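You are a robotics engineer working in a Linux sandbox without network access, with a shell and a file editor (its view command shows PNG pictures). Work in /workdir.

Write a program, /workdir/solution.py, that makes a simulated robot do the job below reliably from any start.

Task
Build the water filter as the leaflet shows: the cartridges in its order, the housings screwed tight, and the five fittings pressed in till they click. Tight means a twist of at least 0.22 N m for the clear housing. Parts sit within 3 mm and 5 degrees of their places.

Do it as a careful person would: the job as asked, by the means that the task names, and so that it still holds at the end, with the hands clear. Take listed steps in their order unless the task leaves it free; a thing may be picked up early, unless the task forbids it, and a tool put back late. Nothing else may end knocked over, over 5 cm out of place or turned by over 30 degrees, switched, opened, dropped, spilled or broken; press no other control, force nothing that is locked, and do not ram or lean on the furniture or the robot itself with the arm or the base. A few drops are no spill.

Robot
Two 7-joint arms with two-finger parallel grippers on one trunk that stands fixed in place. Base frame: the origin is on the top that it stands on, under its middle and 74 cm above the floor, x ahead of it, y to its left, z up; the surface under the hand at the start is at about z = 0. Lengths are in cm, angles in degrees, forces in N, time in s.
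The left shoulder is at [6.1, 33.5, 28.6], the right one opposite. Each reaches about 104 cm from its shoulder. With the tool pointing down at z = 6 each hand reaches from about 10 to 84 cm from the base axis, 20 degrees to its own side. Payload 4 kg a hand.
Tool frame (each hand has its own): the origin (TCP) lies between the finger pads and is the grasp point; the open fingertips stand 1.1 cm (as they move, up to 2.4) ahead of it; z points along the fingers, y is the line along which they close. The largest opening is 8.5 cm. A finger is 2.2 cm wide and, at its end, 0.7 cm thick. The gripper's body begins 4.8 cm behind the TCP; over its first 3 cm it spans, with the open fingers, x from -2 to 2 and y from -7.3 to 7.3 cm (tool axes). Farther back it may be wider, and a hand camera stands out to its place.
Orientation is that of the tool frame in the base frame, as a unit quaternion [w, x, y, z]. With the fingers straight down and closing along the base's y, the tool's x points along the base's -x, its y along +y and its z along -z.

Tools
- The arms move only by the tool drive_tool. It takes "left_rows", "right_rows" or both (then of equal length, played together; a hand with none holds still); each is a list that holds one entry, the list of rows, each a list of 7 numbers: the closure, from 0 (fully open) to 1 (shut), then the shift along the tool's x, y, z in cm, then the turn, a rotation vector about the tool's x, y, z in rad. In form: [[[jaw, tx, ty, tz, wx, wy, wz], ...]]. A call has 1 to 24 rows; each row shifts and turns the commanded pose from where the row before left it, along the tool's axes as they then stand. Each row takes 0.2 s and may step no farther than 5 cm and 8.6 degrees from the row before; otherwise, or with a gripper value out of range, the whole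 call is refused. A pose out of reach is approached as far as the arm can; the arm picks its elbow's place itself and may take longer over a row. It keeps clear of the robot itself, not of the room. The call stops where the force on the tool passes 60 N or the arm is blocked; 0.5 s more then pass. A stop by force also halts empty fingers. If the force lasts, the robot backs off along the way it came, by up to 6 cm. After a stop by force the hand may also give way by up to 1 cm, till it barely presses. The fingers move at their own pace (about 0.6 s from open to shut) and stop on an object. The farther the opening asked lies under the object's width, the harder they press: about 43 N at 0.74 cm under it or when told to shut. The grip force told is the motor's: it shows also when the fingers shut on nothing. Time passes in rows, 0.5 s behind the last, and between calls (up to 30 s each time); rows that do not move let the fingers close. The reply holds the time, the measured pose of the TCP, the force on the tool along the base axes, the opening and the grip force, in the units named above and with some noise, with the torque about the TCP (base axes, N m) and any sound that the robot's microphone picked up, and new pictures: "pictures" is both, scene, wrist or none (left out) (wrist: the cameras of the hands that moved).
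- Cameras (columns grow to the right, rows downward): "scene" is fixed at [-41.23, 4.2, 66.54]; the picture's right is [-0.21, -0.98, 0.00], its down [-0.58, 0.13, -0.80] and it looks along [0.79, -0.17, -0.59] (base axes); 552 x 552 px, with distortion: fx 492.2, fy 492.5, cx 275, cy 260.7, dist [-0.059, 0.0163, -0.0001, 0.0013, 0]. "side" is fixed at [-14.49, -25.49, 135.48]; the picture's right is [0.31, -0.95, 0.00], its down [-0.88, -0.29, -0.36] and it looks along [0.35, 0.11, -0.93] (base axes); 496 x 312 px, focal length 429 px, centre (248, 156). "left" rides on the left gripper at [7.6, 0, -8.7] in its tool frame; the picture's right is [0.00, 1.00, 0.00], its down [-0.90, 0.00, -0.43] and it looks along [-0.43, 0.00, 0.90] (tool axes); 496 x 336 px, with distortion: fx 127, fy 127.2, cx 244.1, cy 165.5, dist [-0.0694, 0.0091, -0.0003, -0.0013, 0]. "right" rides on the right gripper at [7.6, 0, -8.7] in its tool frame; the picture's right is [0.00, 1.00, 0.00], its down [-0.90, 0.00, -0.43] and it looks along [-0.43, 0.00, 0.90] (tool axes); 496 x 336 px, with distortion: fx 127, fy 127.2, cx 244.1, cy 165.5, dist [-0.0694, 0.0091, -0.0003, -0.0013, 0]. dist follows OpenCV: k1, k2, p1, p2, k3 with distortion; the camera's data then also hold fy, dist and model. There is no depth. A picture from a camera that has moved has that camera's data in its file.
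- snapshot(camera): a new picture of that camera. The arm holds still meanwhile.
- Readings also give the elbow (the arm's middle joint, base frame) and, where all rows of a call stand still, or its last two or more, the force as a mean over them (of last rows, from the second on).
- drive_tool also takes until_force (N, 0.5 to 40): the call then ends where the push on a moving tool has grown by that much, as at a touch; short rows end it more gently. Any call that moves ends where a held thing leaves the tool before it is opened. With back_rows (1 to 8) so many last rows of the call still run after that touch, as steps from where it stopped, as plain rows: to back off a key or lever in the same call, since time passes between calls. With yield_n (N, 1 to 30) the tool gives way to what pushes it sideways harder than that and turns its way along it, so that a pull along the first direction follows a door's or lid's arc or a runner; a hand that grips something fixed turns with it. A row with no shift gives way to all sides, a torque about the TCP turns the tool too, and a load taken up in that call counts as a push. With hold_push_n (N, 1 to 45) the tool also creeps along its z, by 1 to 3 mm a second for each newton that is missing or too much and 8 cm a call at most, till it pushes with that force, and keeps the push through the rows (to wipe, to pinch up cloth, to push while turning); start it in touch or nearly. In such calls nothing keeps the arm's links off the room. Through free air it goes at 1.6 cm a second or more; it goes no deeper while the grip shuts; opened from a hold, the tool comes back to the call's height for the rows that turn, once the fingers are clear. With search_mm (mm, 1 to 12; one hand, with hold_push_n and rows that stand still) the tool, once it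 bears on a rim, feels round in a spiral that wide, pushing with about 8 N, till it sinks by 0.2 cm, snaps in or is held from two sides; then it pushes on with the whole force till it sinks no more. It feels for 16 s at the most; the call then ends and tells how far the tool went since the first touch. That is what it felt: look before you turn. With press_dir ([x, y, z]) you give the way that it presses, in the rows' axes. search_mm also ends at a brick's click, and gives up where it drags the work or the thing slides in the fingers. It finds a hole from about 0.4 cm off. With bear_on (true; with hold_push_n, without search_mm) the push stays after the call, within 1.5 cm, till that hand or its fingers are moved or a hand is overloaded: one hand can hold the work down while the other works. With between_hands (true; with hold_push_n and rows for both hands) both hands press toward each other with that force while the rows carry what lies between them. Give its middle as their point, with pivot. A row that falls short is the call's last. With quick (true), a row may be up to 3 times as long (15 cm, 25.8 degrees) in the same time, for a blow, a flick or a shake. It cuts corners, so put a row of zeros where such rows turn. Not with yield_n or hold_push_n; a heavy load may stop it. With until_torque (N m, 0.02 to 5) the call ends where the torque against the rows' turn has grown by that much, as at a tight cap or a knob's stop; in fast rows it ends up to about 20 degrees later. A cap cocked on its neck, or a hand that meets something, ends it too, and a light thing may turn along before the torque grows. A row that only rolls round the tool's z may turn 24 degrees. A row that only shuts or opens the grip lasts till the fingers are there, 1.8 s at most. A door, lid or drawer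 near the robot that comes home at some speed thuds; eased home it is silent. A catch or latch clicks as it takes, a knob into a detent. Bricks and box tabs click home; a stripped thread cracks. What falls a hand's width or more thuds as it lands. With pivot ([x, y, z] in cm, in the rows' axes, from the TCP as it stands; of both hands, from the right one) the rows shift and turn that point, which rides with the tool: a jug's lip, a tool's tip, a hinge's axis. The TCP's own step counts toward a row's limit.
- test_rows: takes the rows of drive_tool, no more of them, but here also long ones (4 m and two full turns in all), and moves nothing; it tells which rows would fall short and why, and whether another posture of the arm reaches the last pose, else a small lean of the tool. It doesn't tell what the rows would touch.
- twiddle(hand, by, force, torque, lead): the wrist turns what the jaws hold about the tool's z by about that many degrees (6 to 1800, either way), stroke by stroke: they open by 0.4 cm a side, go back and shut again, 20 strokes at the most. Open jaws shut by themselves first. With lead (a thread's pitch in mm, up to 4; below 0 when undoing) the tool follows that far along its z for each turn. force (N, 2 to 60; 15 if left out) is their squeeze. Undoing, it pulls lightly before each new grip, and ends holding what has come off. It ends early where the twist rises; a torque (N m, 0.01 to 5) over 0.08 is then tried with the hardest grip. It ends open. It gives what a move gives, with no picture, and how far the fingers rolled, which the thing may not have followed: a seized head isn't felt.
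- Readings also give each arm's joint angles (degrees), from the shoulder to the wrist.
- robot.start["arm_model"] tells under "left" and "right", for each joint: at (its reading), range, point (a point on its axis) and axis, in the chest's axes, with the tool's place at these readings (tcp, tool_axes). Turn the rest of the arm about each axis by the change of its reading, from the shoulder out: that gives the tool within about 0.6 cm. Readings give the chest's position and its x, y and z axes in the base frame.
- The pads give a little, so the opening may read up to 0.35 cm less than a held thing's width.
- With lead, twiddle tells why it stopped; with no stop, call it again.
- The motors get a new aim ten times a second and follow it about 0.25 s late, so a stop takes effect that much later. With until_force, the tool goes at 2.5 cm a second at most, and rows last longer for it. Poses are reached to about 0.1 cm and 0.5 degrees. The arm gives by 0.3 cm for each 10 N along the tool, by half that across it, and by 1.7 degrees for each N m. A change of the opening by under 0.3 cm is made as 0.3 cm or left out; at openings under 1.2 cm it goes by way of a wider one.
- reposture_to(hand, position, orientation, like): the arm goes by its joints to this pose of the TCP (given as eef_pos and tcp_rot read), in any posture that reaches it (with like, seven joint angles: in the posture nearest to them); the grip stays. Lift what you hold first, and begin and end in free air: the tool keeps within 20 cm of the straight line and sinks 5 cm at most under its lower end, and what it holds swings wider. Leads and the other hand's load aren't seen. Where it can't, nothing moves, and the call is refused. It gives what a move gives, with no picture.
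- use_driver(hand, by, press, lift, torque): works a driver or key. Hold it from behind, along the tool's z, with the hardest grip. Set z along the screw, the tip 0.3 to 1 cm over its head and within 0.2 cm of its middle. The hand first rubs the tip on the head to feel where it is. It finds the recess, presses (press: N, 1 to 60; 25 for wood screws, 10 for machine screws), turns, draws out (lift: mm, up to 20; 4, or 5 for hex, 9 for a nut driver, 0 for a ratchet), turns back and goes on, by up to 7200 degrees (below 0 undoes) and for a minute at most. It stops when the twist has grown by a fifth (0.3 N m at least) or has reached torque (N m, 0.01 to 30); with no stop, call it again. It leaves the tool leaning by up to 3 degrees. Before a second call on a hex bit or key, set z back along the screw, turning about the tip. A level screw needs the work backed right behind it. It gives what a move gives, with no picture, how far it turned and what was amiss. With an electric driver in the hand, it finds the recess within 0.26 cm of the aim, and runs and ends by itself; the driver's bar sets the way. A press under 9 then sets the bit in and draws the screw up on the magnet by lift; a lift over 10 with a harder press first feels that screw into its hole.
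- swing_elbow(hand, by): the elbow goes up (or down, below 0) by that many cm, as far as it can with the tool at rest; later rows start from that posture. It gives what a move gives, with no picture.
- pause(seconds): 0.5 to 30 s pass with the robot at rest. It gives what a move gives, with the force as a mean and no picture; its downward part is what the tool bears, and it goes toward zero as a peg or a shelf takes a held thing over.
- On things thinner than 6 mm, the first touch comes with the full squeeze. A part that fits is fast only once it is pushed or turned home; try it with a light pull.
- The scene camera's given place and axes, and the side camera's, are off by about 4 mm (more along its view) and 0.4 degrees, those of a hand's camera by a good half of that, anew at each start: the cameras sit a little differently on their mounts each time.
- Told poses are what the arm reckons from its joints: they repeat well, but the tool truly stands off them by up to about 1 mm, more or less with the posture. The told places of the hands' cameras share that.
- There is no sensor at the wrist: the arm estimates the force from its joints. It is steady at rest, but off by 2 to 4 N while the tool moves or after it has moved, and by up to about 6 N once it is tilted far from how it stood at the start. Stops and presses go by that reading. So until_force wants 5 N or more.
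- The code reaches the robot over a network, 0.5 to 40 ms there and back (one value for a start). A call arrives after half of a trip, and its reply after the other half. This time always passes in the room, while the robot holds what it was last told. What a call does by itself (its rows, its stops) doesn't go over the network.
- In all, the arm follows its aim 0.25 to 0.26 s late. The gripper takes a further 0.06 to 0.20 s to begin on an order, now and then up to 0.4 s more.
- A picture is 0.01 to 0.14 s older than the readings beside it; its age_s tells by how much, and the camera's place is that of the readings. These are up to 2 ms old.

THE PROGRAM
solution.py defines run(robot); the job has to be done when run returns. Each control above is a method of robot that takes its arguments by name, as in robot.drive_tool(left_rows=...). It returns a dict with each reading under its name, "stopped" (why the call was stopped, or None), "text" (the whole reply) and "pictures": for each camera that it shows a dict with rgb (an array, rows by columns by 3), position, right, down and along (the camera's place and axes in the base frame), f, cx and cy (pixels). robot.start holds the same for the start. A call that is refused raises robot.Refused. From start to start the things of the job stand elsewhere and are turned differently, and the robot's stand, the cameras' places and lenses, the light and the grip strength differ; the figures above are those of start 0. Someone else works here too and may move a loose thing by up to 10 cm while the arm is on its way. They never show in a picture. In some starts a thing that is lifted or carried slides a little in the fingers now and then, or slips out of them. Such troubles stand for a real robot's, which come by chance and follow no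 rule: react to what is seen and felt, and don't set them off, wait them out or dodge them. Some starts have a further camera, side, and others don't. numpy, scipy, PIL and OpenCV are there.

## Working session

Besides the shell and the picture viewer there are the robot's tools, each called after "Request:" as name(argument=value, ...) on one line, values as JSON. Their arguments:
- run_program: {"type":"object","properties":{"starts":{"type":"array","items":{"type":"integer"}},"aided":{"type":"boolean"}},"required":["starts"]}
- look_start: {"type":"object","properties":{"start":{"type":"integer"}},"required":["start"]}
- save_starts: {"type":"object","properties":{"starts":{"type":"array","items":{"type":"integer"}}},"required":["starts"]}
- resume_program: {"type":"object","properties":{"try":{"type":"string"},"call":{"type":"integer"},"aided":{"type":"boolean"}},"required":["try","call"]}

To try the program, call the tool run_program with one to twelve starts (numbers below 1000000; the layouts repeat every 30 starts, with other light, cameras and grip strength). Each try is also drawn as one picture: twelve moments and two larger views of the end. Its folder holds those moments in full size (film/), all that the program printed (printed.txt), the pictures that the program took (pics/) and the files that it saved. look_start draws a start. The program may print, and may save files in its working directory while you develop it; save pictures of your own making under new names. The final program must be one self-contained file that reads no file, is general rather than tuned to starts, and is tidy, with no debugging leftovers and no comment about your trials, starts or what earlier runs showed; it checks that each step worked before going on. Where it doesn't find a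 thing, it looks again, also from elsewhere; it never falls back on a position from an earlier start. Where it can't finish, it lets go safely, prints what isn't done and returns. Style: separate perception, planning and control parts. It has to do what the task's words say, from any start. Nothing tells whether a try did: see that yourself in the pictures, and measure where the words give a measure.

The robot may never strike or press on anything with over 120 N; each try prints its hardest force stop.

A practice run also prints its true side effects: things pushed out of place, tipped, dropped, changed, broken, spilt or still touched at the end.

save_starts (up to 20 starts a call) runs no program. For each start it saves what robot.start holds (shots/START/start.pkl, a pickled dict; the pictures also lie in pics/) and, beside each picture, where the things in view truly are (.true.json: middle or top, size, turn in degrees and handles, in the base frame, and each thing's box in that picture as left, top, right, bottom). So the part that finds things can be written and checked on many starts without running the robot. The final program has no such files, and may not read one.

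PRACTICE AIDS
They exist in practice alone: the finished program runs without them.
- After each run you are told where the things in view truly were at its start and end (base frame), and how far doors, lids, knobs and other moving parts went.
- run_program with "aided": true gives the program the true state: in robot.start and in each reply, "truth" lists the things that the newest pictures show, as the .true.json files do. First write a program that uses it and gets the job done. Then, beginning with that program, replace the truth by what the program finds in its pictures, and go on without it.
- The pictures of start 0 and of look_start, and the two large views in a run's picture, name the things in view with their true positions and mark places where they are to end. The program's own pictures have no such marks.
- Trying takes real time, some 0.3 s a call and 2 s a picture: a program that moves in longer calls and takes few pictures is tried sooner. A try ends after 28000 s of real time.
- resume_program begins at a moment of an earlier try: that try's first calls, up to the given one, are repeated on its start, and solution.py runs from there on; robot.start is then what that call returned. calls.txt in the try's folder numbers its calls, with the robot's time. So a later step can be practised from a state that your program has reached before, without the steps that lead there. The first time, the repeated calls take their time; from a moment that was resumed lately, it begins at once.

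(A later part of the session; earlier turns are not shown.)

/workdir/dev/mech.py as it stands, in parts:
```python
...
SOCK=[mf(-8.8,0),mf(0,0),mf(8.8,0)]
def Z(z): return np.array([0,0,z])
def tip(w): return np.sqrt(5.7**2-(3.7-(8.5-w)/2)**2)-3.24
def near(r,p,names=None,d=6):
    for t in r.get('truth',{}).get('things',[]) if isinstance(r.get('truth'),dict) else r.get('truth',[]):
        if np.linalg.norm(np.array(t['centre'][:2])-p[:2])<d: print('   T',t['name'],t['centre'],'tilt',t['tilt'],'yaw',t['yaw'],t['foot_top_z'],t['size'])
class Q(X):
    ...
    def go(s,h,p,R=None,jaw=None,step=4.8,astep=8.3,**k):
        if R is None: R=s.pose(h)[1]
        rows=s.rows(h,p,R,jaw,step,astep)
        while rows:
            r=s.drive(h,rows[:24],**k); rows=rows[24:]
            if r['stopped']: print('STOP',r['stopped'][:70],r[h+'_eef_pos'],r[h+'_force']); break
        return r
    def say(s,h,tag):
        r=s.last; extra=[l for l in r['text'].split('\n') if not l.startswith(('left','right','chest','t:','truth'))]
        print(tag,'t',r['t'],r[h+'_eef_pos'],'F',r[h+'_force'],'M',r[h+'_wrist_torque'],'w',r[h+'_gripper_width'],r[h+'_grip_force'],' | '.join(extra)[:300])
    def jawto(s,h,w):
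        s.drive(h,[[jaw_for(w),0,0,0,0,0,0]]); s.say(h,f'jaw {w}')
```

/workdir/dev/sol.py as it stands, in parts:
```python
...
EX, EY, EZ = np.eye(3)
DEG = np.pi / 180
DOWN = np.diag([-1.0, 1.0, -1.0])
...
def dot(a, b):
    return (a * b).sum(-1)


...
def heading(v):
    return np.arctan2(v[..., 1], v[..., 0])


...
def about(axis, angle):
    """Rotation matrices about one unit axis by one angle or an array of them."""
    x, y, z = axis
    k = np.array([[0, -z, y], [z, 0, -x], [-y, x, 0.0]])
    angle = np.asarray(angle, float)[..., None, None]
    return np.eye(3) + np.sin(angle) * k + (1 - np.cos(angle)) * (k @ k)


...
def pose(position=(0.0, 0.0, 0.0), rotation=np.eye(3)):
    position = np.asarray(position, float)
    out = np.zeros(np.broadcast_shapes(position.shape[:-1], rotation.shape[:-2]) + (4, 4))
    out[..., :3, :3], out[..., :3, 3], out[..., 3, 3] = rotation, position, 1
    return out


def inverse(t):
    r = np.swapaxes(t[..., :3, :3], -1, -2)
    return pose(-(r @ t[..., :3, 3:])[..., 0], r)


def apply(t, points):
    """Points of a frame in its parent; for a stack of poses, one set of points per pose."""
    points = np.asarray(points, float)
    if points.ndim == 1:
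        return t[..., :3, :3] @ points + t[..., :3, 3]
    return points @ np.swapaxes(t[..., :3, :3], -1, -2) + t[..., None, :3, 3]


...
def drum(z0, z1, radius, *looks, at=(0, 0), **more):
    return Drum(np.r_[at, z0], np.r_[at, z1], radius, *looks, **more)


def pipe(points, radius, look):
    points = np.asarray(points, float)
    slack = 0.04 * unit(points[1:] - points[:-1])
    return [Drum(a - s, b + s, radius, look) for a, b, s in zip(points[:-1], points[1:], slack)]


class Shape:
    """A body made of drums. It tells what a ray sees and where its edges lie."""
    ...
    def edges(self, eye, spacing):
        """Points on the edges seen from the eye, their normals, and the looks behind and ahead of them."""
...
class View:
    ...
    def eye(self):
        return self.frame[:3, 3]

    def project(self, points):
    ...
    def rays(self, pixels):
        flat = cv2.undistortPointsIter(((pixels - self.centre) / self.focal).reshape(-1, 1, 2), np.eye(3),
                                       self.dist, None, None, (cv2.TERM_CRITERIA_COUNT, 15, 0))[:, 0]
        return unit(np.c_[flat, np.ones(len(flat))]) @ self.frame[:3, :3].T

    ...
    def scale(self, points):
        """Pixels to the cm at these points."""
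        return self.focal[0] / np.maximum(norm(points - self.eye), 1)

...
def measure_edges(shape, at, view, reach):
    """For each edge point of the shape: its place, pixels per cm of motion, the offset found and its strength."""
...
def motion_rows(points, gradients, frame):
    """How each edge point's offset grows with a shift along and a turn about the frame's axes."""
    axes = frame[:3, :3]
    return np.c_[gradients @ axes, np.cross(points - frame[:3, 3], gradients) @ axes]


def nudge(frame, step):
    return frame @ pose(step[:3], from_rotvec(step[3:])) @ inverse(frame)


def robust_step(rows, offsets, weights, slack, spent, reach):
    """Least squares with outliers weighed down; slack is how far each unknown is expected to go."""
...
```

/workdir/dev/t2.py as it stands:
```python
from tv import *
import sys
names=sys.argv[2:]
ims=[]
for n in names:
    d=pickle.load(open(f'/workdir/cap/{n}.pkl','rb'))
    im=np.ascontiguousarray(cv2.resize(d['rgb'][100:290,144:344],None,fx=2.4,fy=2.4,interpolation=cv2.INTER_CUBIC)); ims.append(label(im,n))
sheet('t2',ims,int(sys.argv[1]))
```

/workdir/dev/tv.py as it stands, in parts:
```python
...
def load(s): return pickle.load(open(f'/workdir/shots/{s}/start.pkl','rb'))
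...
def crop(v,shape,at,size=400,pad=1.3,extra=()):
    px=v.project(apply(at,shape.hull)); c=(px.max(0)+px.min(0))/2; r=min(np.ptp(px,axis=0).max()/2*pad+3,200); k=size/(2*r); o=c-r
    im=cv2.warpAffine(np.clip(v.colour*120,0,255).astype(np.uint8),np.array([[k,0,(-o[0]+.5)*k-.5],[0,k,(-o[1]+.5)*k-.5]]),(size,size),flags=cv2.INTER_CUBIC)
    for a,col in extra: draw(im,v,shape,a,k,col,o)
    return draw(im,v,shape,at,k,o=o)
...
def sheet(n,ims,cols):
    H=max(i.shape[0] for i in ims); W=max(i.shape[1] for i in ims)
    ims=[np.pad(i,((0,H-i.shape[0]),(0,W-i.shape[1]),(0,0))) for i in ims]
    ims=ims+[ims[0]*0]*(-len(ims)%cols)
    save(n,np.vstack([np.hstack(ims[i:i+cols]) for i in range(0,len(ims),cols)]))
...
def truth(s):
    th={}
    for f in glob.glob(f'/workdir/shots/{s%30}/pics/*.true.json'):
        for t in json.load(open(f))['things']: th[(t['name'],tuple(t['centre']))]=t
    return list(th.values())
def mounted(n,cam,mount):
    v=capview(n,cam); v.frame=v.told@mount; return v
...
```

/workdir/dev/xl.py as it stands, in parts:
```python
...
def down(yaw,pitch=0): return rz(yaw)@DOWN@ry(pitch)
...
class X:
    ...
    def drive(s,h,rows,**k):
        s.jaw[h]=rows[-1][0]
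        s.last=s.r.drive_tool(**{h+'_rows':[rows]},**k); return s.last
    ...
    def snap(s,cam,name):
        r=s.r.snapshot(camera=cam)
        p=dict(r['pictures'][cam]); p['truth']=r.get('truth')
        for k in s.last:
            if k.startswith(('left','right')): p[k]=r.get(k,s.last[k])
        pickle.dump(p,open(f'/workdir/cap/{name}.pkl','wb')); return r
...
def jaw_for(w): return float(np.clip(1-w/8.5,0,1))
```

View /workdir/v/parts.png

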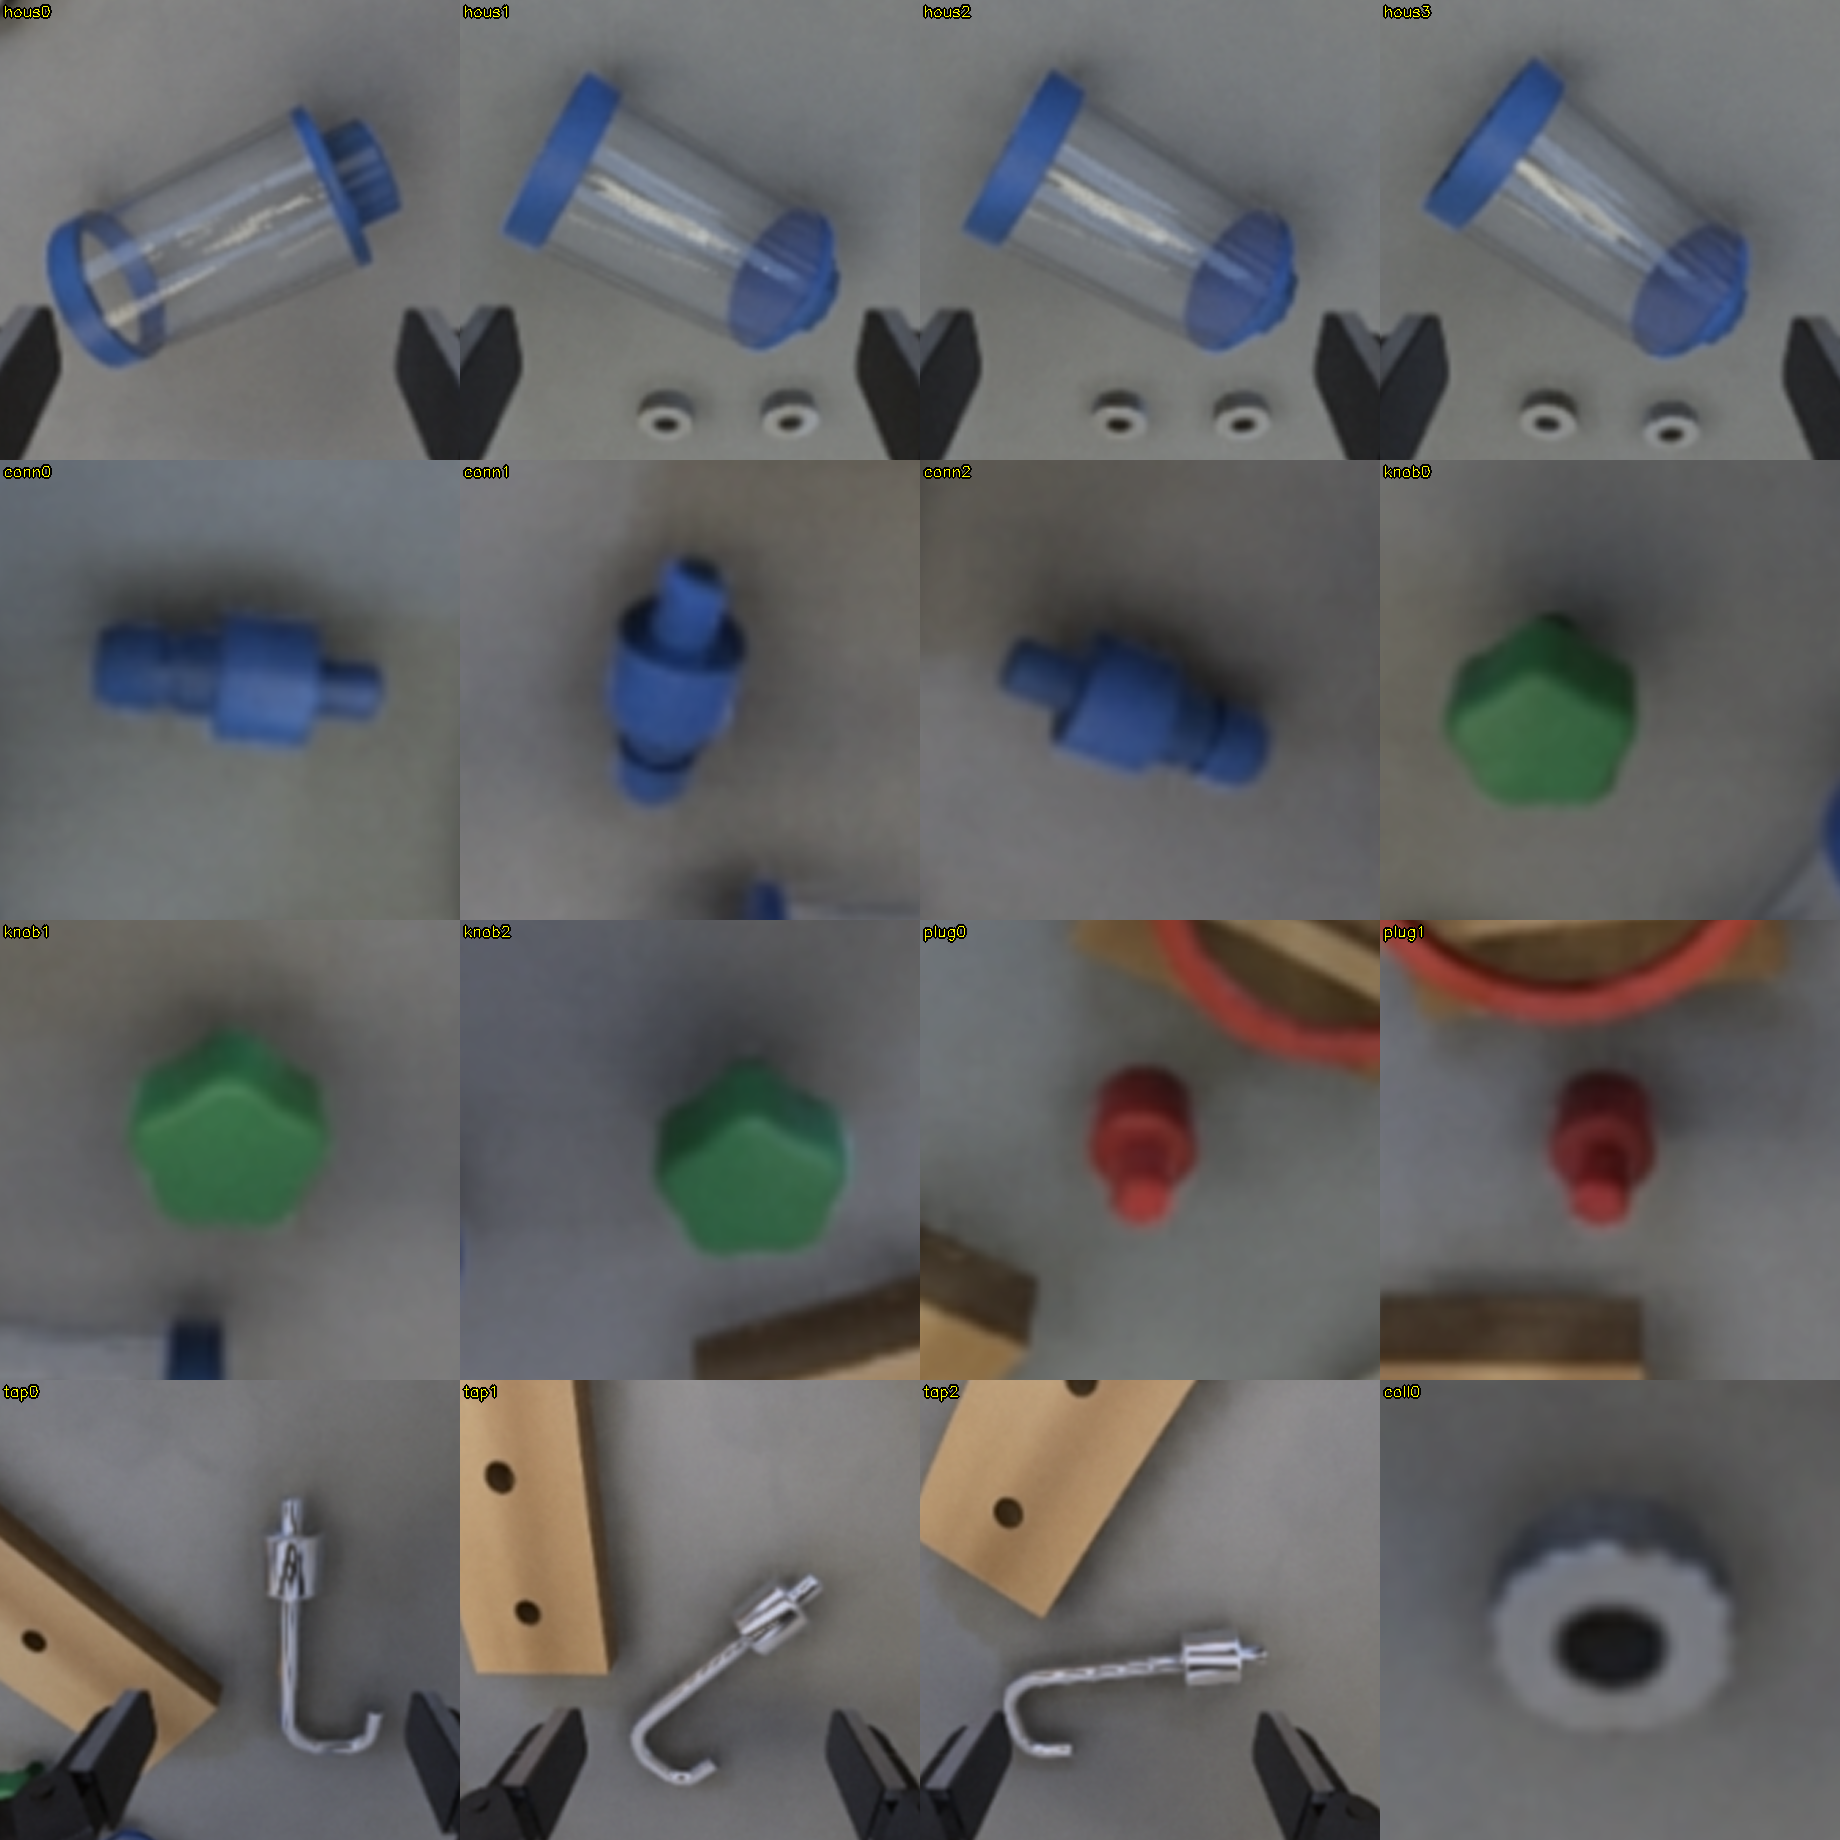

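```bash
cd /workdir/dev; cat > pf.py <<'E'
from tv import *
from scipy.spatial import cKDTree
def pfit(make,P,at,views,slack,free,reaches=(5,4,3,3,2,2,1.5,1.5,1.5),ps=.15):
    P=dict(P)
    for it,reach in enumerate(reaches):
        sh=make(**P); R=[];O=[];W=[]; frame=pose(apply(at,sh.hull.mean(0)))
        alts=[make(**{**P,k:P[k]+.01}) for k in free]
        for v in views:
            p,g,o,s=measure_edges(sh,at,v,reach)
            sp=np.clip(2.5/v.scale(at[:3,3]),.25,.9); cols=[]
            for a in alts:
                q=apply(at,a.edges(apply(inverse(at),v.eye),sp)[0]); d,i=cKDTree(q).query(p)
                cols.append(np.where(d<.04,dot(q[i]-p,g)/.01,0))
            R.append(np.c_[motion_rows(p,g,frame),np.array(cols).T.reshape(len(p),-1)]);O.append(o);W.append(s)
        R,O,W=map(np.concatenate,(R,O,W))
        st=robust_step(R,O,W,np.r_[np.maximum(slack,1e-4),[ps if it>1 else 1e-4]*len(free)],np.zeros(6+len(free)),reach)
        at=nudge(frame,st[:6])@at
        for k,d in zip(free,st[6:]): P[k]+=d
    print({k:round(float(x),2) for k,x in P.items()},'pos',at[:3,3],'axis',at[:3,2],'x',at[:3,0],'res %.2f'%np.median(abs((O-R@st)[W>.5])))
    return make(**P),at
def lying(c,yaw,mid,roll=0): return pose(c,about(EZ,yaw*DEG)@about(EY,np.pi/2)@about(EZ,roll*DEG))@pose([0,0,-mid])
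def pick(v,c,r,px,z,size=460):
    c=np.array(c,float); p0=v.project(c); rr=r*v.scale(c); q=p0-rr+np.array(px)*2*rr/size
    d=v.rays(q[None])[0]; return v.eye+d*(z-v.eye[2])/d[2]
E
cat > t8.py <<'E'
from pf import *
m=pickle.load(open('mount0r.pkl','rb'))
V=lambda n,k:[mounted(f'{n}{i}','right',m) for i in range(k)]
ims=[]
def out(r,vs): ims.extend(crop(v,*r,460) for v in vs)
vs=V('hous',4)
r=pfit(lambda R,r,a,b,c,K,L,C:Shape([drum(0,a,R,'blue',bore=r),drum(b,c,C,'blue'),drum(c,L,K,'blue')]),dict(R=2.9,r=2.55,a=1.2,b=9.1,c=9.5,K=1.7,L=11,C=2.9),lying([30.1,-37.5,2.9],-3,5.5),vs,[1,1,.2,.05,.05,.1],'RrabcKLC'); out(r,vs)
vs=V('conn',3); a=pick(vs[0],(46,-35,1),4,(380,232),1.1); b=pick(vs[0],(46,-35,1),4,(95,205),1.1)
r=pfit(lambda s,a,R,b,r,c,B,L:Shape([drum(0,a,s,'blue'),drum(a,b,R,'blue'),drum(b,c,r,'blue'),drum(c,L,B,'blue')]),dict(s=.5,a=1.2,R=1.1,b=2.8,r=.65,c=3.7,B=.75,L=4.8),lying(a,np.degrees(heading(b-a)),0),vs,[1,1,.2,.05,.05,.1],'saRbrcBL'); out(r,vs)
vs=V('plug',3); a=pick(vs[0],(43,0,1.4),4,(220,278),2.9)
r=pfit(lambda s,a,R,L:Shape([drum(0,a,s,'red'),drum(a,L,R,'red')]),dict(s=.5,a=1.2,R=1.0,L=2.9),pose(a,DOWN),vs,[1,1,.3,0,0,0],'saRL'); out(r,vs[:1])
vs=V('tap',3); a=pick(vs[0],(66,-17,1),10,(292,118),1.3); b=pick(vs[0],(66,-17,1),10,(290,340),.5)
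def tap(s,a,R,b,r,H,W,U,E):
    bend=[(W-W*np.cos(t),0,H+U*np.sin(t)) for t in np.linspace(0,np.pi,7)]
    return Shape([drum(0,a,s,'chrome'),drum(a,b,R,'chrome')]+pipe([(0,0,b)]+bend+[(2*W,0,H-E)],r,'chrome'))
r=pfit(tap,dict(s=.5,a=1.3,R=1.2,b=3.7,r=.43,H=11.4,W=2.15,U=1.9,E=.5),lying(a,np.degrees(heading(b-a)),0,-90),vs,[1,1,.5,.1,.1,.1],['s','a','R','b','r','H','W','U','E']); out(r,vs)
vs=V('coll',2)
r=pfit(lambda R,r,L:Shape([drum(0,L,R,"dim","grey",bore=r,inside="black")]),dict(R=1.52,r=.74,L=1.2),pose([26.6,-25.9,0]),vs,[1,1,.02,0,0,0],'RrL'); out(r,vs[:1])
vs=V('knob',3); a=pick(vs[1],(54.5,-28,1.5),4,(228,240),3.0); a[2]=0
r=pfit(lambda R,a,L:Shape([drum(0,1.2,.5,'green'),drum(1.2,a,.8,'green'),drum(a,L,R,'green')]),dict(R=1.55,a=1.7,L=3),pose(a),vs,[1,1,.02,0,0,0],'RaL'); out(r,vs[:2])
vs=V('gaug',3)[1:]
r=pfit(lambda R,a,L,r:Shape([drum(0,1.2,.5,'orange'),drum(1.2,a,.85,'orange'),drum(a,L-.05,R,'black'),drum(L-.05,L,r,'white')]),dict(R=1.8,a=1.9,L=3.6,r=1.6),pose([21.1,-19.4,0]),vs,[1,1,.02,0,0,0],'RaLr'); out(r,vs[:2])
sheet('parts',ims,4)
E
python3 t8.py
```

```text
{'R': 2.78, 'r': 2.74, 'a': 1.16, 'b': 8.98, 'c': 9.44, 'K': 1.37, 'L': 10.97, 'C': 2.79} pos [ 24.6  -37.23   3.04] axis [ 1.   -0.05 -0.  ] x [-0.  0. -1.] res 0.19
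{'s': 0.48, 'a': 1.29, 'R': 1.06, 'b': 2.68, 'r': 0.7, 'c': 3.73, 'B': 0.69, 'L': 4.55} pos [ 44.35 -33.22   1.21] axis [ 0.55 -0.84 -0.04] x [-0.02  0.03 -1.  ] res 0.24
{'s': 0.47, 'a': 1.14, 'R': 0.9, 'L': 2.44} pos [42.87 -0.15  2.67] axis [ 0. -0. -1.] x [-1. -0. -0.] res 0.15
{'s': 0.29, 'a': 1.21, 'R': 1.04, 'b': 3.5, 'r': 0.32, 'H': 11.3, 'W': 2.16, 'U': 1.93, 'E': 0.6} pos [ 68.46 -12.38   1.72] axis [ 0.   -1.   -0.09] x [-0.99 -0.02  0.17] res 0.26
{'R': 1.52, 'r': 0.69, 'L': 1.19} pos [ 26.57 -25.95  -0.01] axis [0. 0. 1.] x [ 1. -0. -0.] res 0.27
{'R': 1.53, 'a': 2.15, 'L': 2.95} pos [ 53.66 -27.26  -0.  ] axis [-0.  0.  1.] x [1. 0. 0.] res 0.41
{'R': 1.6, 'a': 1.82, 'L': 3.63, 'r': 1.59} pos [ 21.1  -19.39  -0.  ] axis [ 0. -0.  1.] x [ 1.  0. -0.] res 0.15
```

View /workdir/v/parts.png

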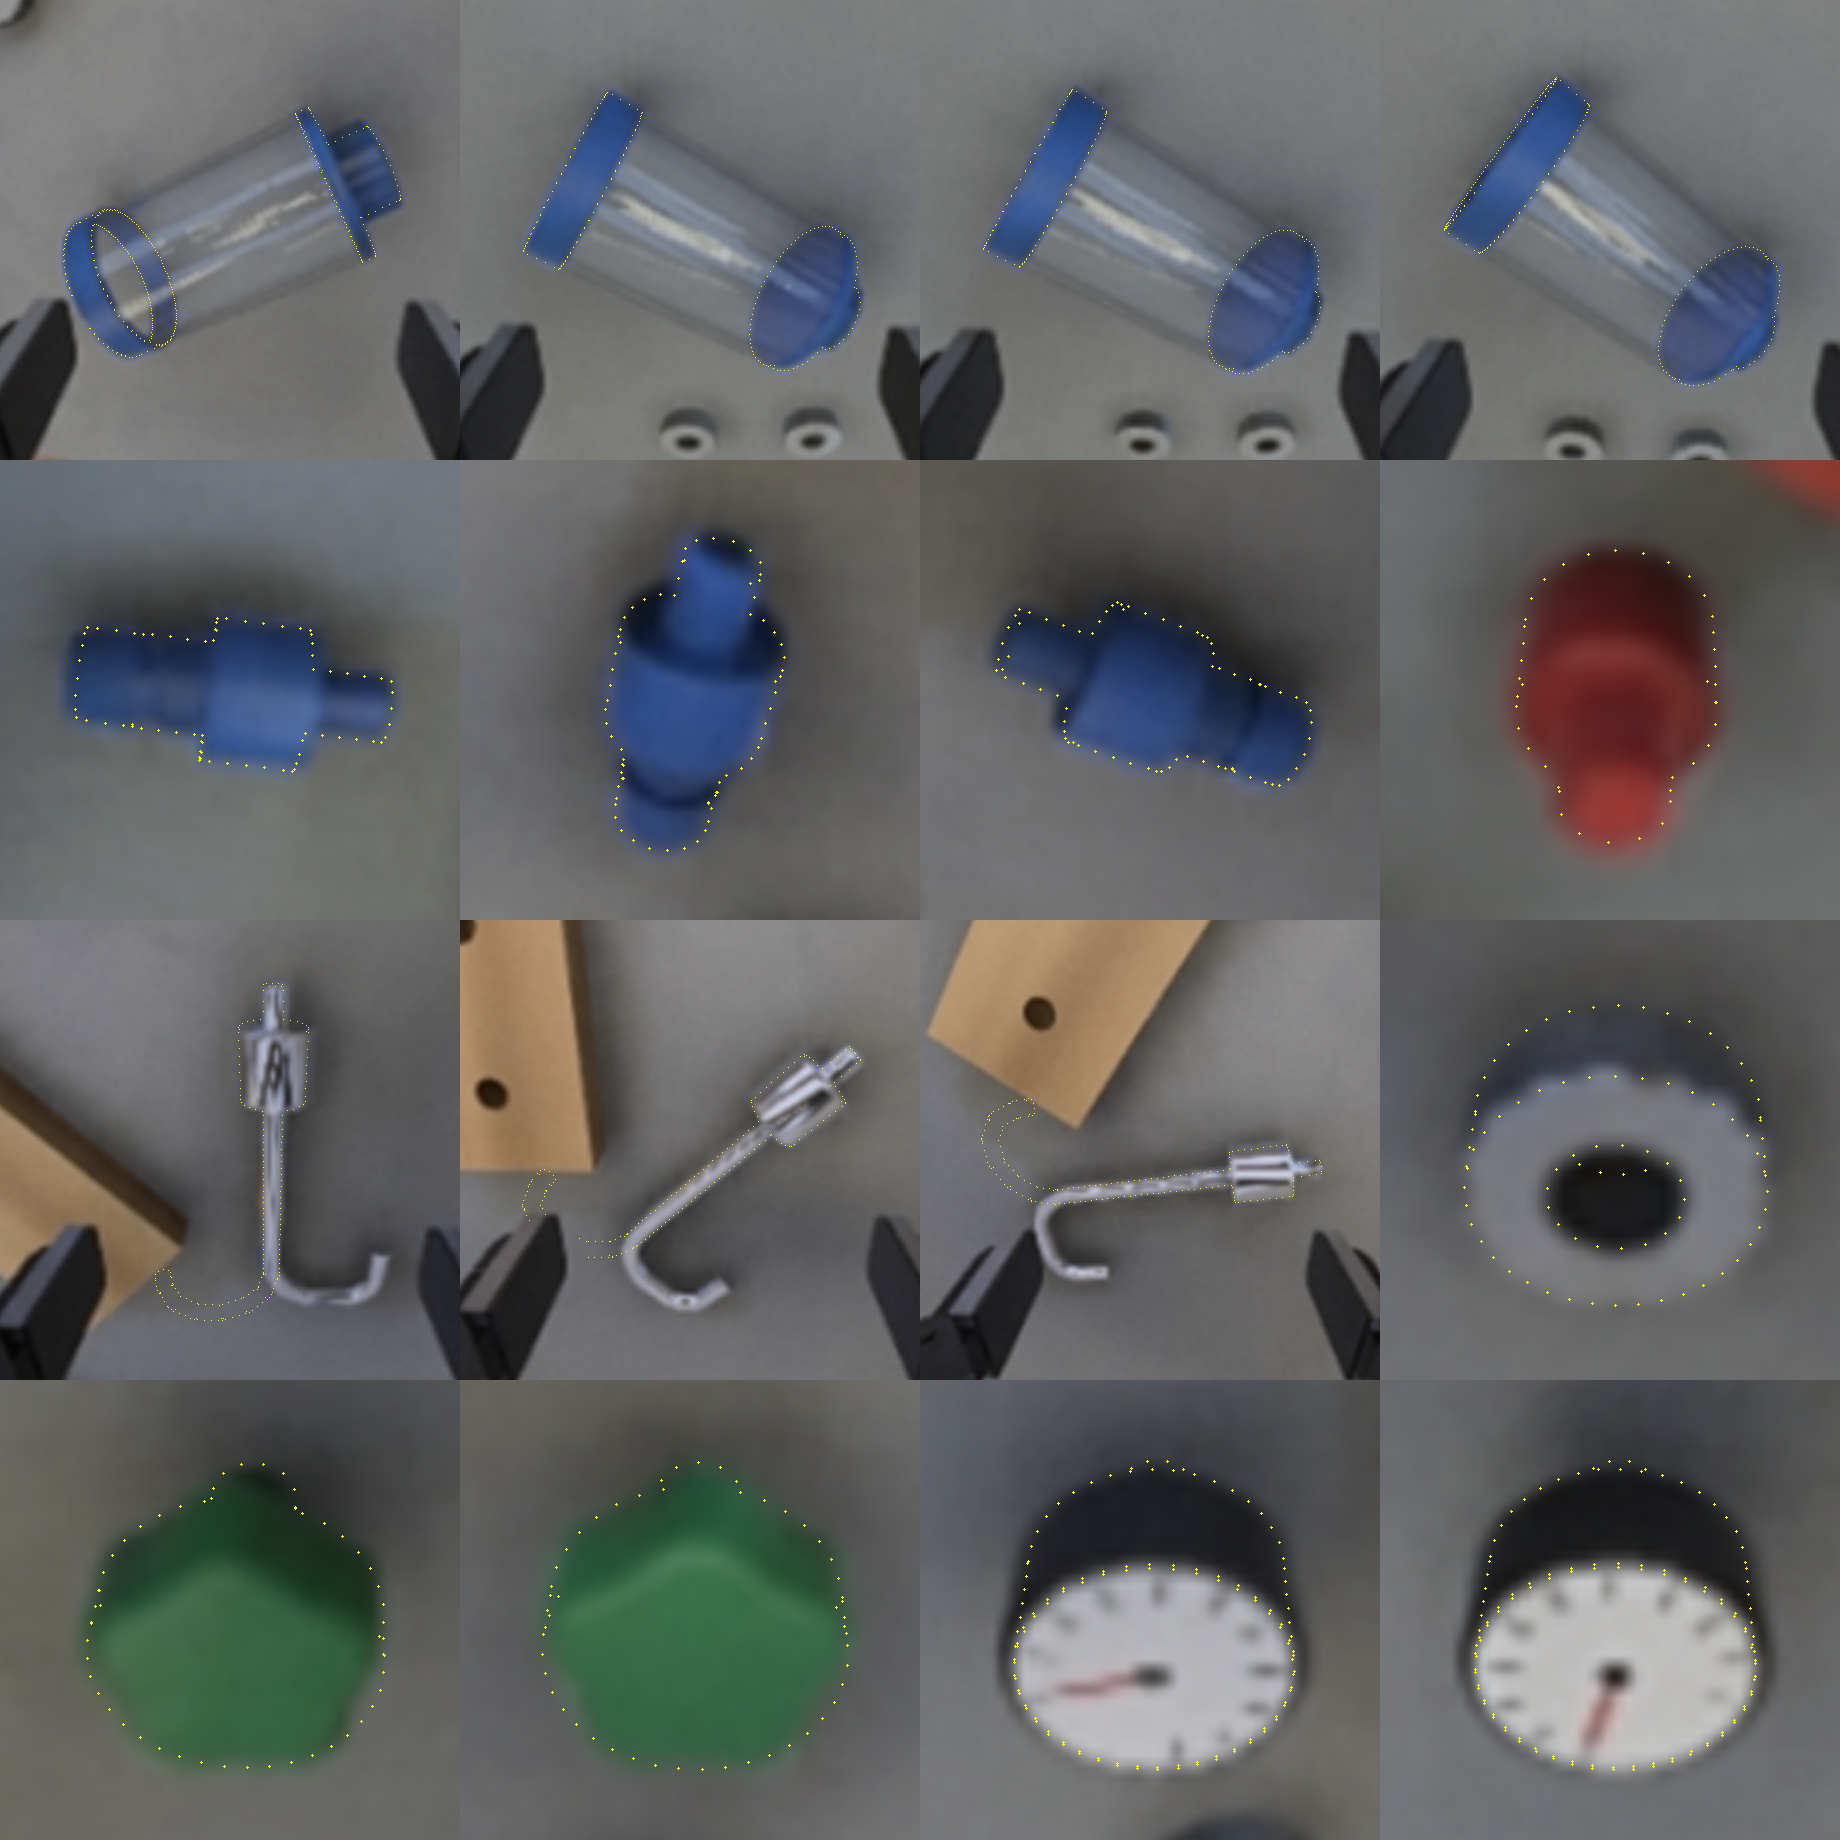

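```bash
cd /workdir/dev; python3 - <<'E'
from tv import *
import collections
c=collections.defaultdict(list)
for s in range(30):
    for t in truth(s): c[t['name']].append((s,tuple(t['size']),t['tilt'],tuple(t['foot_top_z'])))
for k,v in c.items():
    print(k,len(v),collections.Counter(x[1:] for x in v).most_common(7))
E
grep -h "truly, at the start" -r /workdir/runs/*/ 2>/dev/null | grep -o "[a-z ]* middle" | sort | uniq -c
```

```text
red seal 90 [(((6.0, 6.0, 0.5), 0, (1.6, 2.1)), 90)]
core tube 90 [(((1.4, 1.3, 8.8), 0, (1.2, 10.0)), 90)]
white cartridge 30 [(((3.9, 3.8, 7.2), 0, (0.0, 7.2)), 30)]
grey collar 89 [(((3.1, 3.1, 1.2), 0, (0.0, 1.2)), 89)]
black cartridge 30 [(((3.9, 3.8, 7.2), 0, (0.0, 7.2)), 30)]
orange cartridge 30 [(((3.9, 3.8, 7.2), 0, (0.0, 7.2)), 30)]
clear housing 90 [(((5.8, 5.8, 11.0), 90, (0.0, 5.8)), 82), (((5.8, 5.8, 11.0), 0, (0.0, 11.0)), 5), (((5.8, 5.8, 11.0), 90, (-0.7, 6.5)), 1), (((5.8, 5.8, 11.0), 90, (-1.2, 7.0)), 1), (((5.8, 5.8, 11.0), 90, (-0.2, 6.0)), 1)]
pressure gauge 30 [(((3.6, 3.6, 3.6), 0, (0.0, 3.6)), 28), (((3.6, 3.6, 3.6), 57, (-1.8, 4.4)), 1), (((3.6, 3.6, 3.6), 58, (-1.4, 4.0)), 1)]
blue hose connector 1 [(((2.2, 2.2, 4.8), 91, (-0.2, 2.4)), 1)]
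```

```bash
cd /workdir; cat runs/013_start0/calls.txt | tail -5; cat > solution.py <<'E'
import sys
sys.path.insert(0,'/workdir/dev')
from mech import *
def run(robot):
    x=Q(robot); h='left'
    def up(z): x.go(h,np.r_[x.pose(h)[0][:2],z])
    for i,p in ((1,[15,12.2,0]),(0,[12.5,7.6,0])):
        p=np.array(p); s=SOCK[i]
        up(22); x.go(h,p+Z(22),down(62),jaw_for(3.5)); x.go(h,p+Z(9.2)); x.jawto(h,0); up(22)
        x.go(h,s+Z(22),down(45)); x.go(h,s+Z(13.4)); x.go(h,s+Z(10.6),until_force=8,step=0.4)
        x.drive(h,[[1,0,0,0,0,0,0]]*5,hold_push_n=15,search_mm=4); x.say(h,'search'); x.jawto(h,3.5)
    for i,p,off in ((0,[14.6,24.6,0],0),(1,[24.1,26.3,0],0.25)):
        p=np.array(p); s=SOCK[i]
        up(22); x.go(h,p+Z(22),down(-90),jaw_for(6)); x.go(h,p+Z(6.9)); x.jawto(h,3.4); up(24); r=x.snap(h,f'cart{i}_held'); near(r,p,d=1)
        s=s+[off,0,0]
        x.go(h,s+Z(24),down(MY)); x.go(h,s+Z(19.2)); r=x.snap(h,f'cart{i}_above'); near(r,s,d=1)
        x.go(h,s+Z(9.4),until_force=8,step=0.5); x.say(h,'down')
        if x.pose(h)[0][2]>10.5:
            x.drive(h,[[x.jaw[h],0,0,0,0,0,0]]*5,hold_push_n=10,search_mm=4); x.say(h,'search')
            x.go(h,np.r_[x.pose(h)[0][:2],9.4],until_force=8,step=0.5); x.say(h,'down')
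        x.jawto(h,6); up(16); r=x.snap(h,f'cart{i}_after'); near(r,s,d=1)
    up(25); x.go(h,[22,38,34],down(0))
    h='right'
    for i,p in ((1,[26.6,-25.9,0]),(0,[41.9,-46.9,0])):
        p=np.array(p); s=SOCK[i]+[-0.09,0.04,0]
        up(20); x.go(h,p+Z(20),down(-90),jaw_for(5)); x.go(h,p+Z(0.2+tip(3.1))); x.jawto(h,0); up(18); r=x.snap(h,f'coll{i}_held'); near(r,p,d=1)
        x.go(h,s+Z(18),down(MY)); x.go(h,s+Z(12.2+0.2+tip(3.1))); r=x.snap(h,f'coll{i}_above'); near(r,s,d=1)
        x.go(h,s+Z(9.8+0.2+tip(3.1)),until_force=8,step=0.4); x.say(h,'down')
        x.drive(h,[[x.jaw[h],0,0,0,0,0,0]]*5,hold_push_n=15,search_mm=4); x.say(h,'search')
        x.jawto(h,5); up(16); r=x.snap(h,f'coll{i}_after'); near(r,s,d=1)
    up(24)
E
```

```text
69 69.3 s drive_tool
70 70.3 s drive_tool
71 71.2 s drive_tool
72 71.9 s drive_tool
73 71.9 s snapshot
```

Request:
resume_program(try="013_start0", call=72, aided=true)

```text
start 0: the program ran to its end; ended at 229 s after 77 calls; force stops 0; side effects: none; picture: runs/015_start0/film.png
truly, at the start (base frame, cm): red seal middle [23.8, 14.5, 1.9], turned -37.0 degrees; core tube middle [10.1, 3.0, 5.6], turned -28.0 degrees; white cartridge middle [14.6, 24.6, 3.6], turned 178.0 degrees; grey collar middle [26.6, -25.9, 0.6], turned -165.0 degrees; red seal middle [31.0, 9.1, 1.9], turned -37.0 degrees; core tube middle [12.5, 7.6, 5.6], turned -28.0 degrees; black cartridge middle [3.8, -12.0, 3.6], turned -74.0 degrees; grey collar middle [36.0, -50.5, 0.6], turned 177.0 degrees; red seal middle [38.2, 3.8, 1.9], turned -37.0 degrees; core tube middle [15.0, 12.2, 5.6], turned -28.0 degrees; orange cartridge middle [24.1, 26.3, 3.6], turned 155.0 degrees; grey collar middle [41.9, -46.9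, 0.6], turned 145.0 degrees; clear housing middle [55.1, -37.0, 2.9], turned -141.0 degrees; clear housing middle [30.1, -37.5, 2.9], turned -3.0 degrees; clear housing middle [65.2, -41.7, 2.9], turned -169.0 degrees; pressure gauge middle [21.1, -19.4, 1.8], turned -1.0 degrees
truly, at the end (base frame, cm): red seal middle [26.3, -7.7, 3.1], turned -135.0 degrees; core tube middle [10.1, 3.0, 5.6], turned -28.0 degrees; white cartridge middle [14.6, 24.6, 3.6], turned 178.0 degrees; grey collar middle [26.6, -25.9, 0.6], turned -165.0 degrees; red seal middle [32.5, -13.9, 3.1], turned -46.0 degrees; core tube middle [26.3, -7.7, 7.2], turned -47.0 degrees; black cartridge middle [3.8, -12.0, 3.6], turned -74.0 degrees; grey collar middle [36.0, -50.5, 0.6], turned 177.0 degrees; red seal middle [38.4, 3.9, 1.9], turned -38.0 degrees; core tube middle [32.5, -13.9, 7.2], turned -47.0 degrees; orange cartridge middle [24.1, 26.3, 3.6], turned 155.0 degrees; grey collar middle [26.1, -7.9, 11.9], turned -174.0 degrees; clear housing middle [55.1, -37.0, 2.9], turned -141.0 degrees; clear housing middle [30.1, -37.5, 2.9], turned -3.0 degrees; clear housing middle [65.2, -41.7, 2.9], turned -169.0 degrees; pressure gauge middle [21.1, -19.4, 1.8], turned -1.0 degrees
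1.3, 8.8]
STOP stopped in row 4 (right hand): the force on the tool changed by as muc [32.76, -13.91, 14.0] [0.3, -1.3, 1.9]
down t 175.3 [32.76, -13.91, 14.0] F [0.3, -1.3, 1.9] M [0.15, 0.1, -0.16] w 0.0 32.7 hardest press of base, trunk or arm so far: 63 N | stops so far: 3 | stopped in row 4 (right hand): the force on the tool changed by as much as was asked; the commanded pose now lies on the row's line, as far along as the tool got
search t 192.4 [33.13, -13.63, 14.01] F [0.1, -0.5, 8.4] M [-0.19, 0.25, 0.02] w 0.0 34.2 the right tool went since the first touch: [0.38, 0.2, 0.02] | hardest press of base, trunk or arm so far: 63 N | stops so far: 3
jaw 5 t 194.1 [33.12, -13.66, 14.01] F [1.0, -0.1, 1.2] M [-0.08, 0.09, -0.06] w 5.03 0.0 hardest press of base, trunk or arm so far: 63 N | stops so far: 3
   T red seal [32.5, -13.9, 3.1] tilt 0 yaw -46.0 [2.8, 3.3] [6.0, 6.0, 0.5]
   T core tube [32.6, -13.9, 7.2] tilt 0 yaw -47.0 [2.8, 11.6] [1.4, 1.3, 8.8]
jaw 0 t 202.2 [41.88, -46.96, 2.65] F [1.3, -0.3, 3.6] M [-0.24, 0.11, 0.01] w 3.13 42.2 hardest press of base, trunk or arm so far: 63 N | stops so far: 3
   T grey collar [41.8, -47.0, 15.9] tilt 0 yaw 145.0 [15.3, 16.5] [3.1, 3.1, 1.2]
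   T red seal [26.3, -7.7, 3.1] tilt 0 yaw -135.0 [2.8, 3.3] [6.0, 6.0, 0.5]
   T core tube [26.4, -7.7, 7.2] tilt 0 yaw -45.0 [2.8, 11.6] [1.4, 1.3, 8.8]
   T grey collar [26.4, -7.6, 12.7] tilt 1 yaw -170.0 [12.1, 13.4] [3.1, 3.1, 1.2]
STOP stopped in row 4 (right hand): the force on the tool changed by as muc [26.46, -7.7, 14.26] [0.6, -1.4, 1.5]
down t 208.6 [26.46, -7.7, 14.26] F [0.6, -1.4, 1.5] M [0.31, 0.01, 0.11] w 3.13 42.9 hardest press of base, trunk or arm so far: 63 N | stops so far: 3 | stopped in row 4 (right hand): the force on the tool changed by as much as was asked; the commanded pose now lies on the row's line, as far along as the tool got
search t 225.6 [26.37, -7.73, 14.24] F [2.3, -2.1, 8.7] M [0.24, 0.33, -0.21] w 3.13 42.3 the right tool went since the first touch: [-0.06, -0.05, -0.01] | hardest press of base, trunk or arm so far: 63 N | stops so far: 3
jaw 5 t 227.8 [26.29, -7.61, 14.27] F [1.9, -2.3, 1.1] M [0.24, 0.14, -0.16] w 5.0 0.1 hardest press of base, trunk or arm so far: 63 N | stops so far: 3
   T red seal [26.3, -7.7, 3.1] tilt 0 yaw -135.0 [2.8, 3.3] [6.0, 6.0, 0.5]
   T core tube [26.3, -7.7, 7.2] tilt 0 yaw -47.0 [2.8, 11.6] [1.4, 1.3, 8.8]
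   T grey collar [26.1, -7.9, 11.9] tilt 26 yaw -174.0 [10.4, 13.4] [3.1, 3.1, 1.2]
```

```bash
cd /workdir; cut -c1-300 runs/015_start0/printed.txt | grep -v "red seal" | head -30; cd dev; python3 t2.py 3 cart{0,1}_{held,above,after} coll{1,0}_{held,above,after}
```

```text
jaw 0 t 78.7 [14.97, 12.24, 9.24] F [-1.1, -0.1, 0.4] M [0.07, -0.24, 0.05] w 1.39 42.4 
search t 101.8 [32.33, -13.74, 10.84] F [0.4, -6.4, 5.2] M [-0.41, -0.48, 0.02] w 1.39 42.4 the left tool went since the first touch: [-0.5, 0.15, -0.01]
jaw 3.5 t 103.4 [32.33, -13.74, 10.83] F [0.0, 0.2, 0.4] M [0.03, -0.15, 0.09] w 3.47 0.0 
jaw 0 t 109.1 [12.53, 7.64, 9.28] F [-0.9, 1.9, 1.2] M [-0.18, -0.19, 0.04] w 1.39 42.6 
STOP stopped in row 4 (left hand): the force on the tool changed by as much [26.66, -7.74, 12.88] [-1.8, 0.2, -0.9]
search t 121.0 [26.34, -7.65, 10.85] F [0.5, 1.0, 1.1] M [-0.01, 0.02, -0.02] w 1.39 43.0 the left tool went since the first touch: [-0.33, 0.1, -2.02] | stopped in row 5 (left hand): it sank and bears again, or is held from two sides; the commanded pose is now the measured one
jaw 3.5 t 122.2 [26.34, -7.65, 10.84] F [0.6, 0.7, 0.1] M [-0.01, -0.02, -0.03] w 3.47 0.0 
jaw 3.4 t 129.5 [14.63, 24.61, 19.82] F [0.3, 0.8, 2.1] M [-0.11, -0.04, 0.15] w 3.37 0.1 
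   T white cartridge [14.6, 24.6, 3.6] tilt 0 yaw 178.0 [0.0, 7.2] [3.9, 3.8, 7.2]
   T core tube [26.4, -7.7, 7.2] tilt 0 yaw -45.0 [2.8, 11.6] [1.4, 1.3, 8.8]
down t 137.7 [26.61, -7.62, 9.35] F [-0.8, -0.7, 1.2] M [0.18, -0.11, 0.03] w 3.37 0.1 
jaw 6 t 138.8 [26.61, -7.62, 9.46] F [-0.6, 0.3, 0.6] M [0.04, -0.1, 0.0] w 6.09 0.0 
   T core tube [26.4, -7.7, 7.2] tilt 0 yaw -45.0 [2.8, 11.6] [1.4, 1.3, 8.8]
STOP stopped in row 8 (left hand): the arm was blocked (upper arm on someth [24.36, 20.53, 22.19] [-0.6, -1.2, 1.8]
STOP stopped in row 2 (left hand): the arm was blocked (upper arm on someth [24.76, 21.58, 21.23] [-0.3, 0.9, 1.1]
jaw 3.4 t 144.7 [24.78, 21.59, 21.26] F [-0.3, 0.9, 0.6] M [-0.16, -0.22, -0.14] w 3.37 0.2 the left upper arm leant on something, up to 7 N | hardest press of base, trunk or arm so far: 63 N | stops so far: 2
   T orange cartridge [24.1, 26.3, 3.6] tilt 0 yaw 155.0 [0.0, 7.2] [3.9, 3.8, 7.2]
STOP stopped in row 1 (left hand): the arm was blocked (upper arm on someth [24.98, 21.74, 24.2] [0.5, -0.9, 1.2]
   T core tube [32.6, -13.9, 7.2] tilt 0 yaw -47.0 [2.8, 11.6] [1.4, 1.3, 8.8]
down t 153.4 [33.07, -14.0, 9.4] F [0.1, 0.6, 2.3] M [-0.17, -0.05, 0.12] w 3.37 0.1 hardest press of base, trunk or arm so far: 63 N | stops so far: 3
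jaw 6 t 155.3 [33.11, -14.16, 9.39] F [-0.2, -0.1, 0.9] M [-0.03, -0.14, 0.13] w 6.09 0.0 hardest press of base, trunk or arm so far: 63 N | stops so far: 3
   T core tube [32.6, -13.9, 7.2] tilt 0 yaw -47.0 [2.8, 11.6] [1.4, 1.3, 8.8]
jaw 0 t 170.2 [26.83, -25.8, 4.88] F [1.2, -0.6, 0.9] M [-0.01, 0.11, -0.05] w 0.0 34.5 hardest press of base, trunk or arm so far: 63 N | stops so far: 3
   T grey collar [26.6, -25.9, 0.6] tilt 0 yaw -165.0 [0.0, 1.2] [3.1, 3.1, 1.2]
   T core tube [32.6, -13.9, 7.2] tilt 0 yaw -47.0 [2.8, 11.6] [1.4, 1.3, 8.8]
STOP stopped in row 4 (right hand): the force on the tool changed by as muc [32.76, -13.91, 14.0] [0.3, -1.3, 1.9]
down t 175.3 [32.76, -13.91, 14.0] F [0.3, -1.3, 1.9] M [0.15, 0.1, -0.16] w 0.0 32.7 hardest press of base, trunk or arm so far: 63 N | stops so far: 3 | stopped in row 4 (right hand): the force on the tool changed by as much as was asked; the commanded pose now lies on the row's line, as far along
search t 192.4 [33.13, -13.63, 14.01] F [0.1, -0.5, 8.4] M [-0.19, 0.25, 0.02] w 0.0 34.2 the right tool went since the first touch: [0.38, 0.2, 0.02] | hardest press of base, trunk or arm so far: 63 N | stops so far: 3
jaw 5 t 194.1 [33.12, -13.66, 14.01] F [1.0, -0.1, 1.2] M [-0.08, 0.09, -0.06] w 5.03 0.0 hardest press of base, trunk or arm so far: 63 N | stops so far: 3
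   T core tube [32.6, -13.9, 7.2] tilt 0 yaw -47.0 [2.8, 11.6] [1.4, 1.3, 8.8]
```

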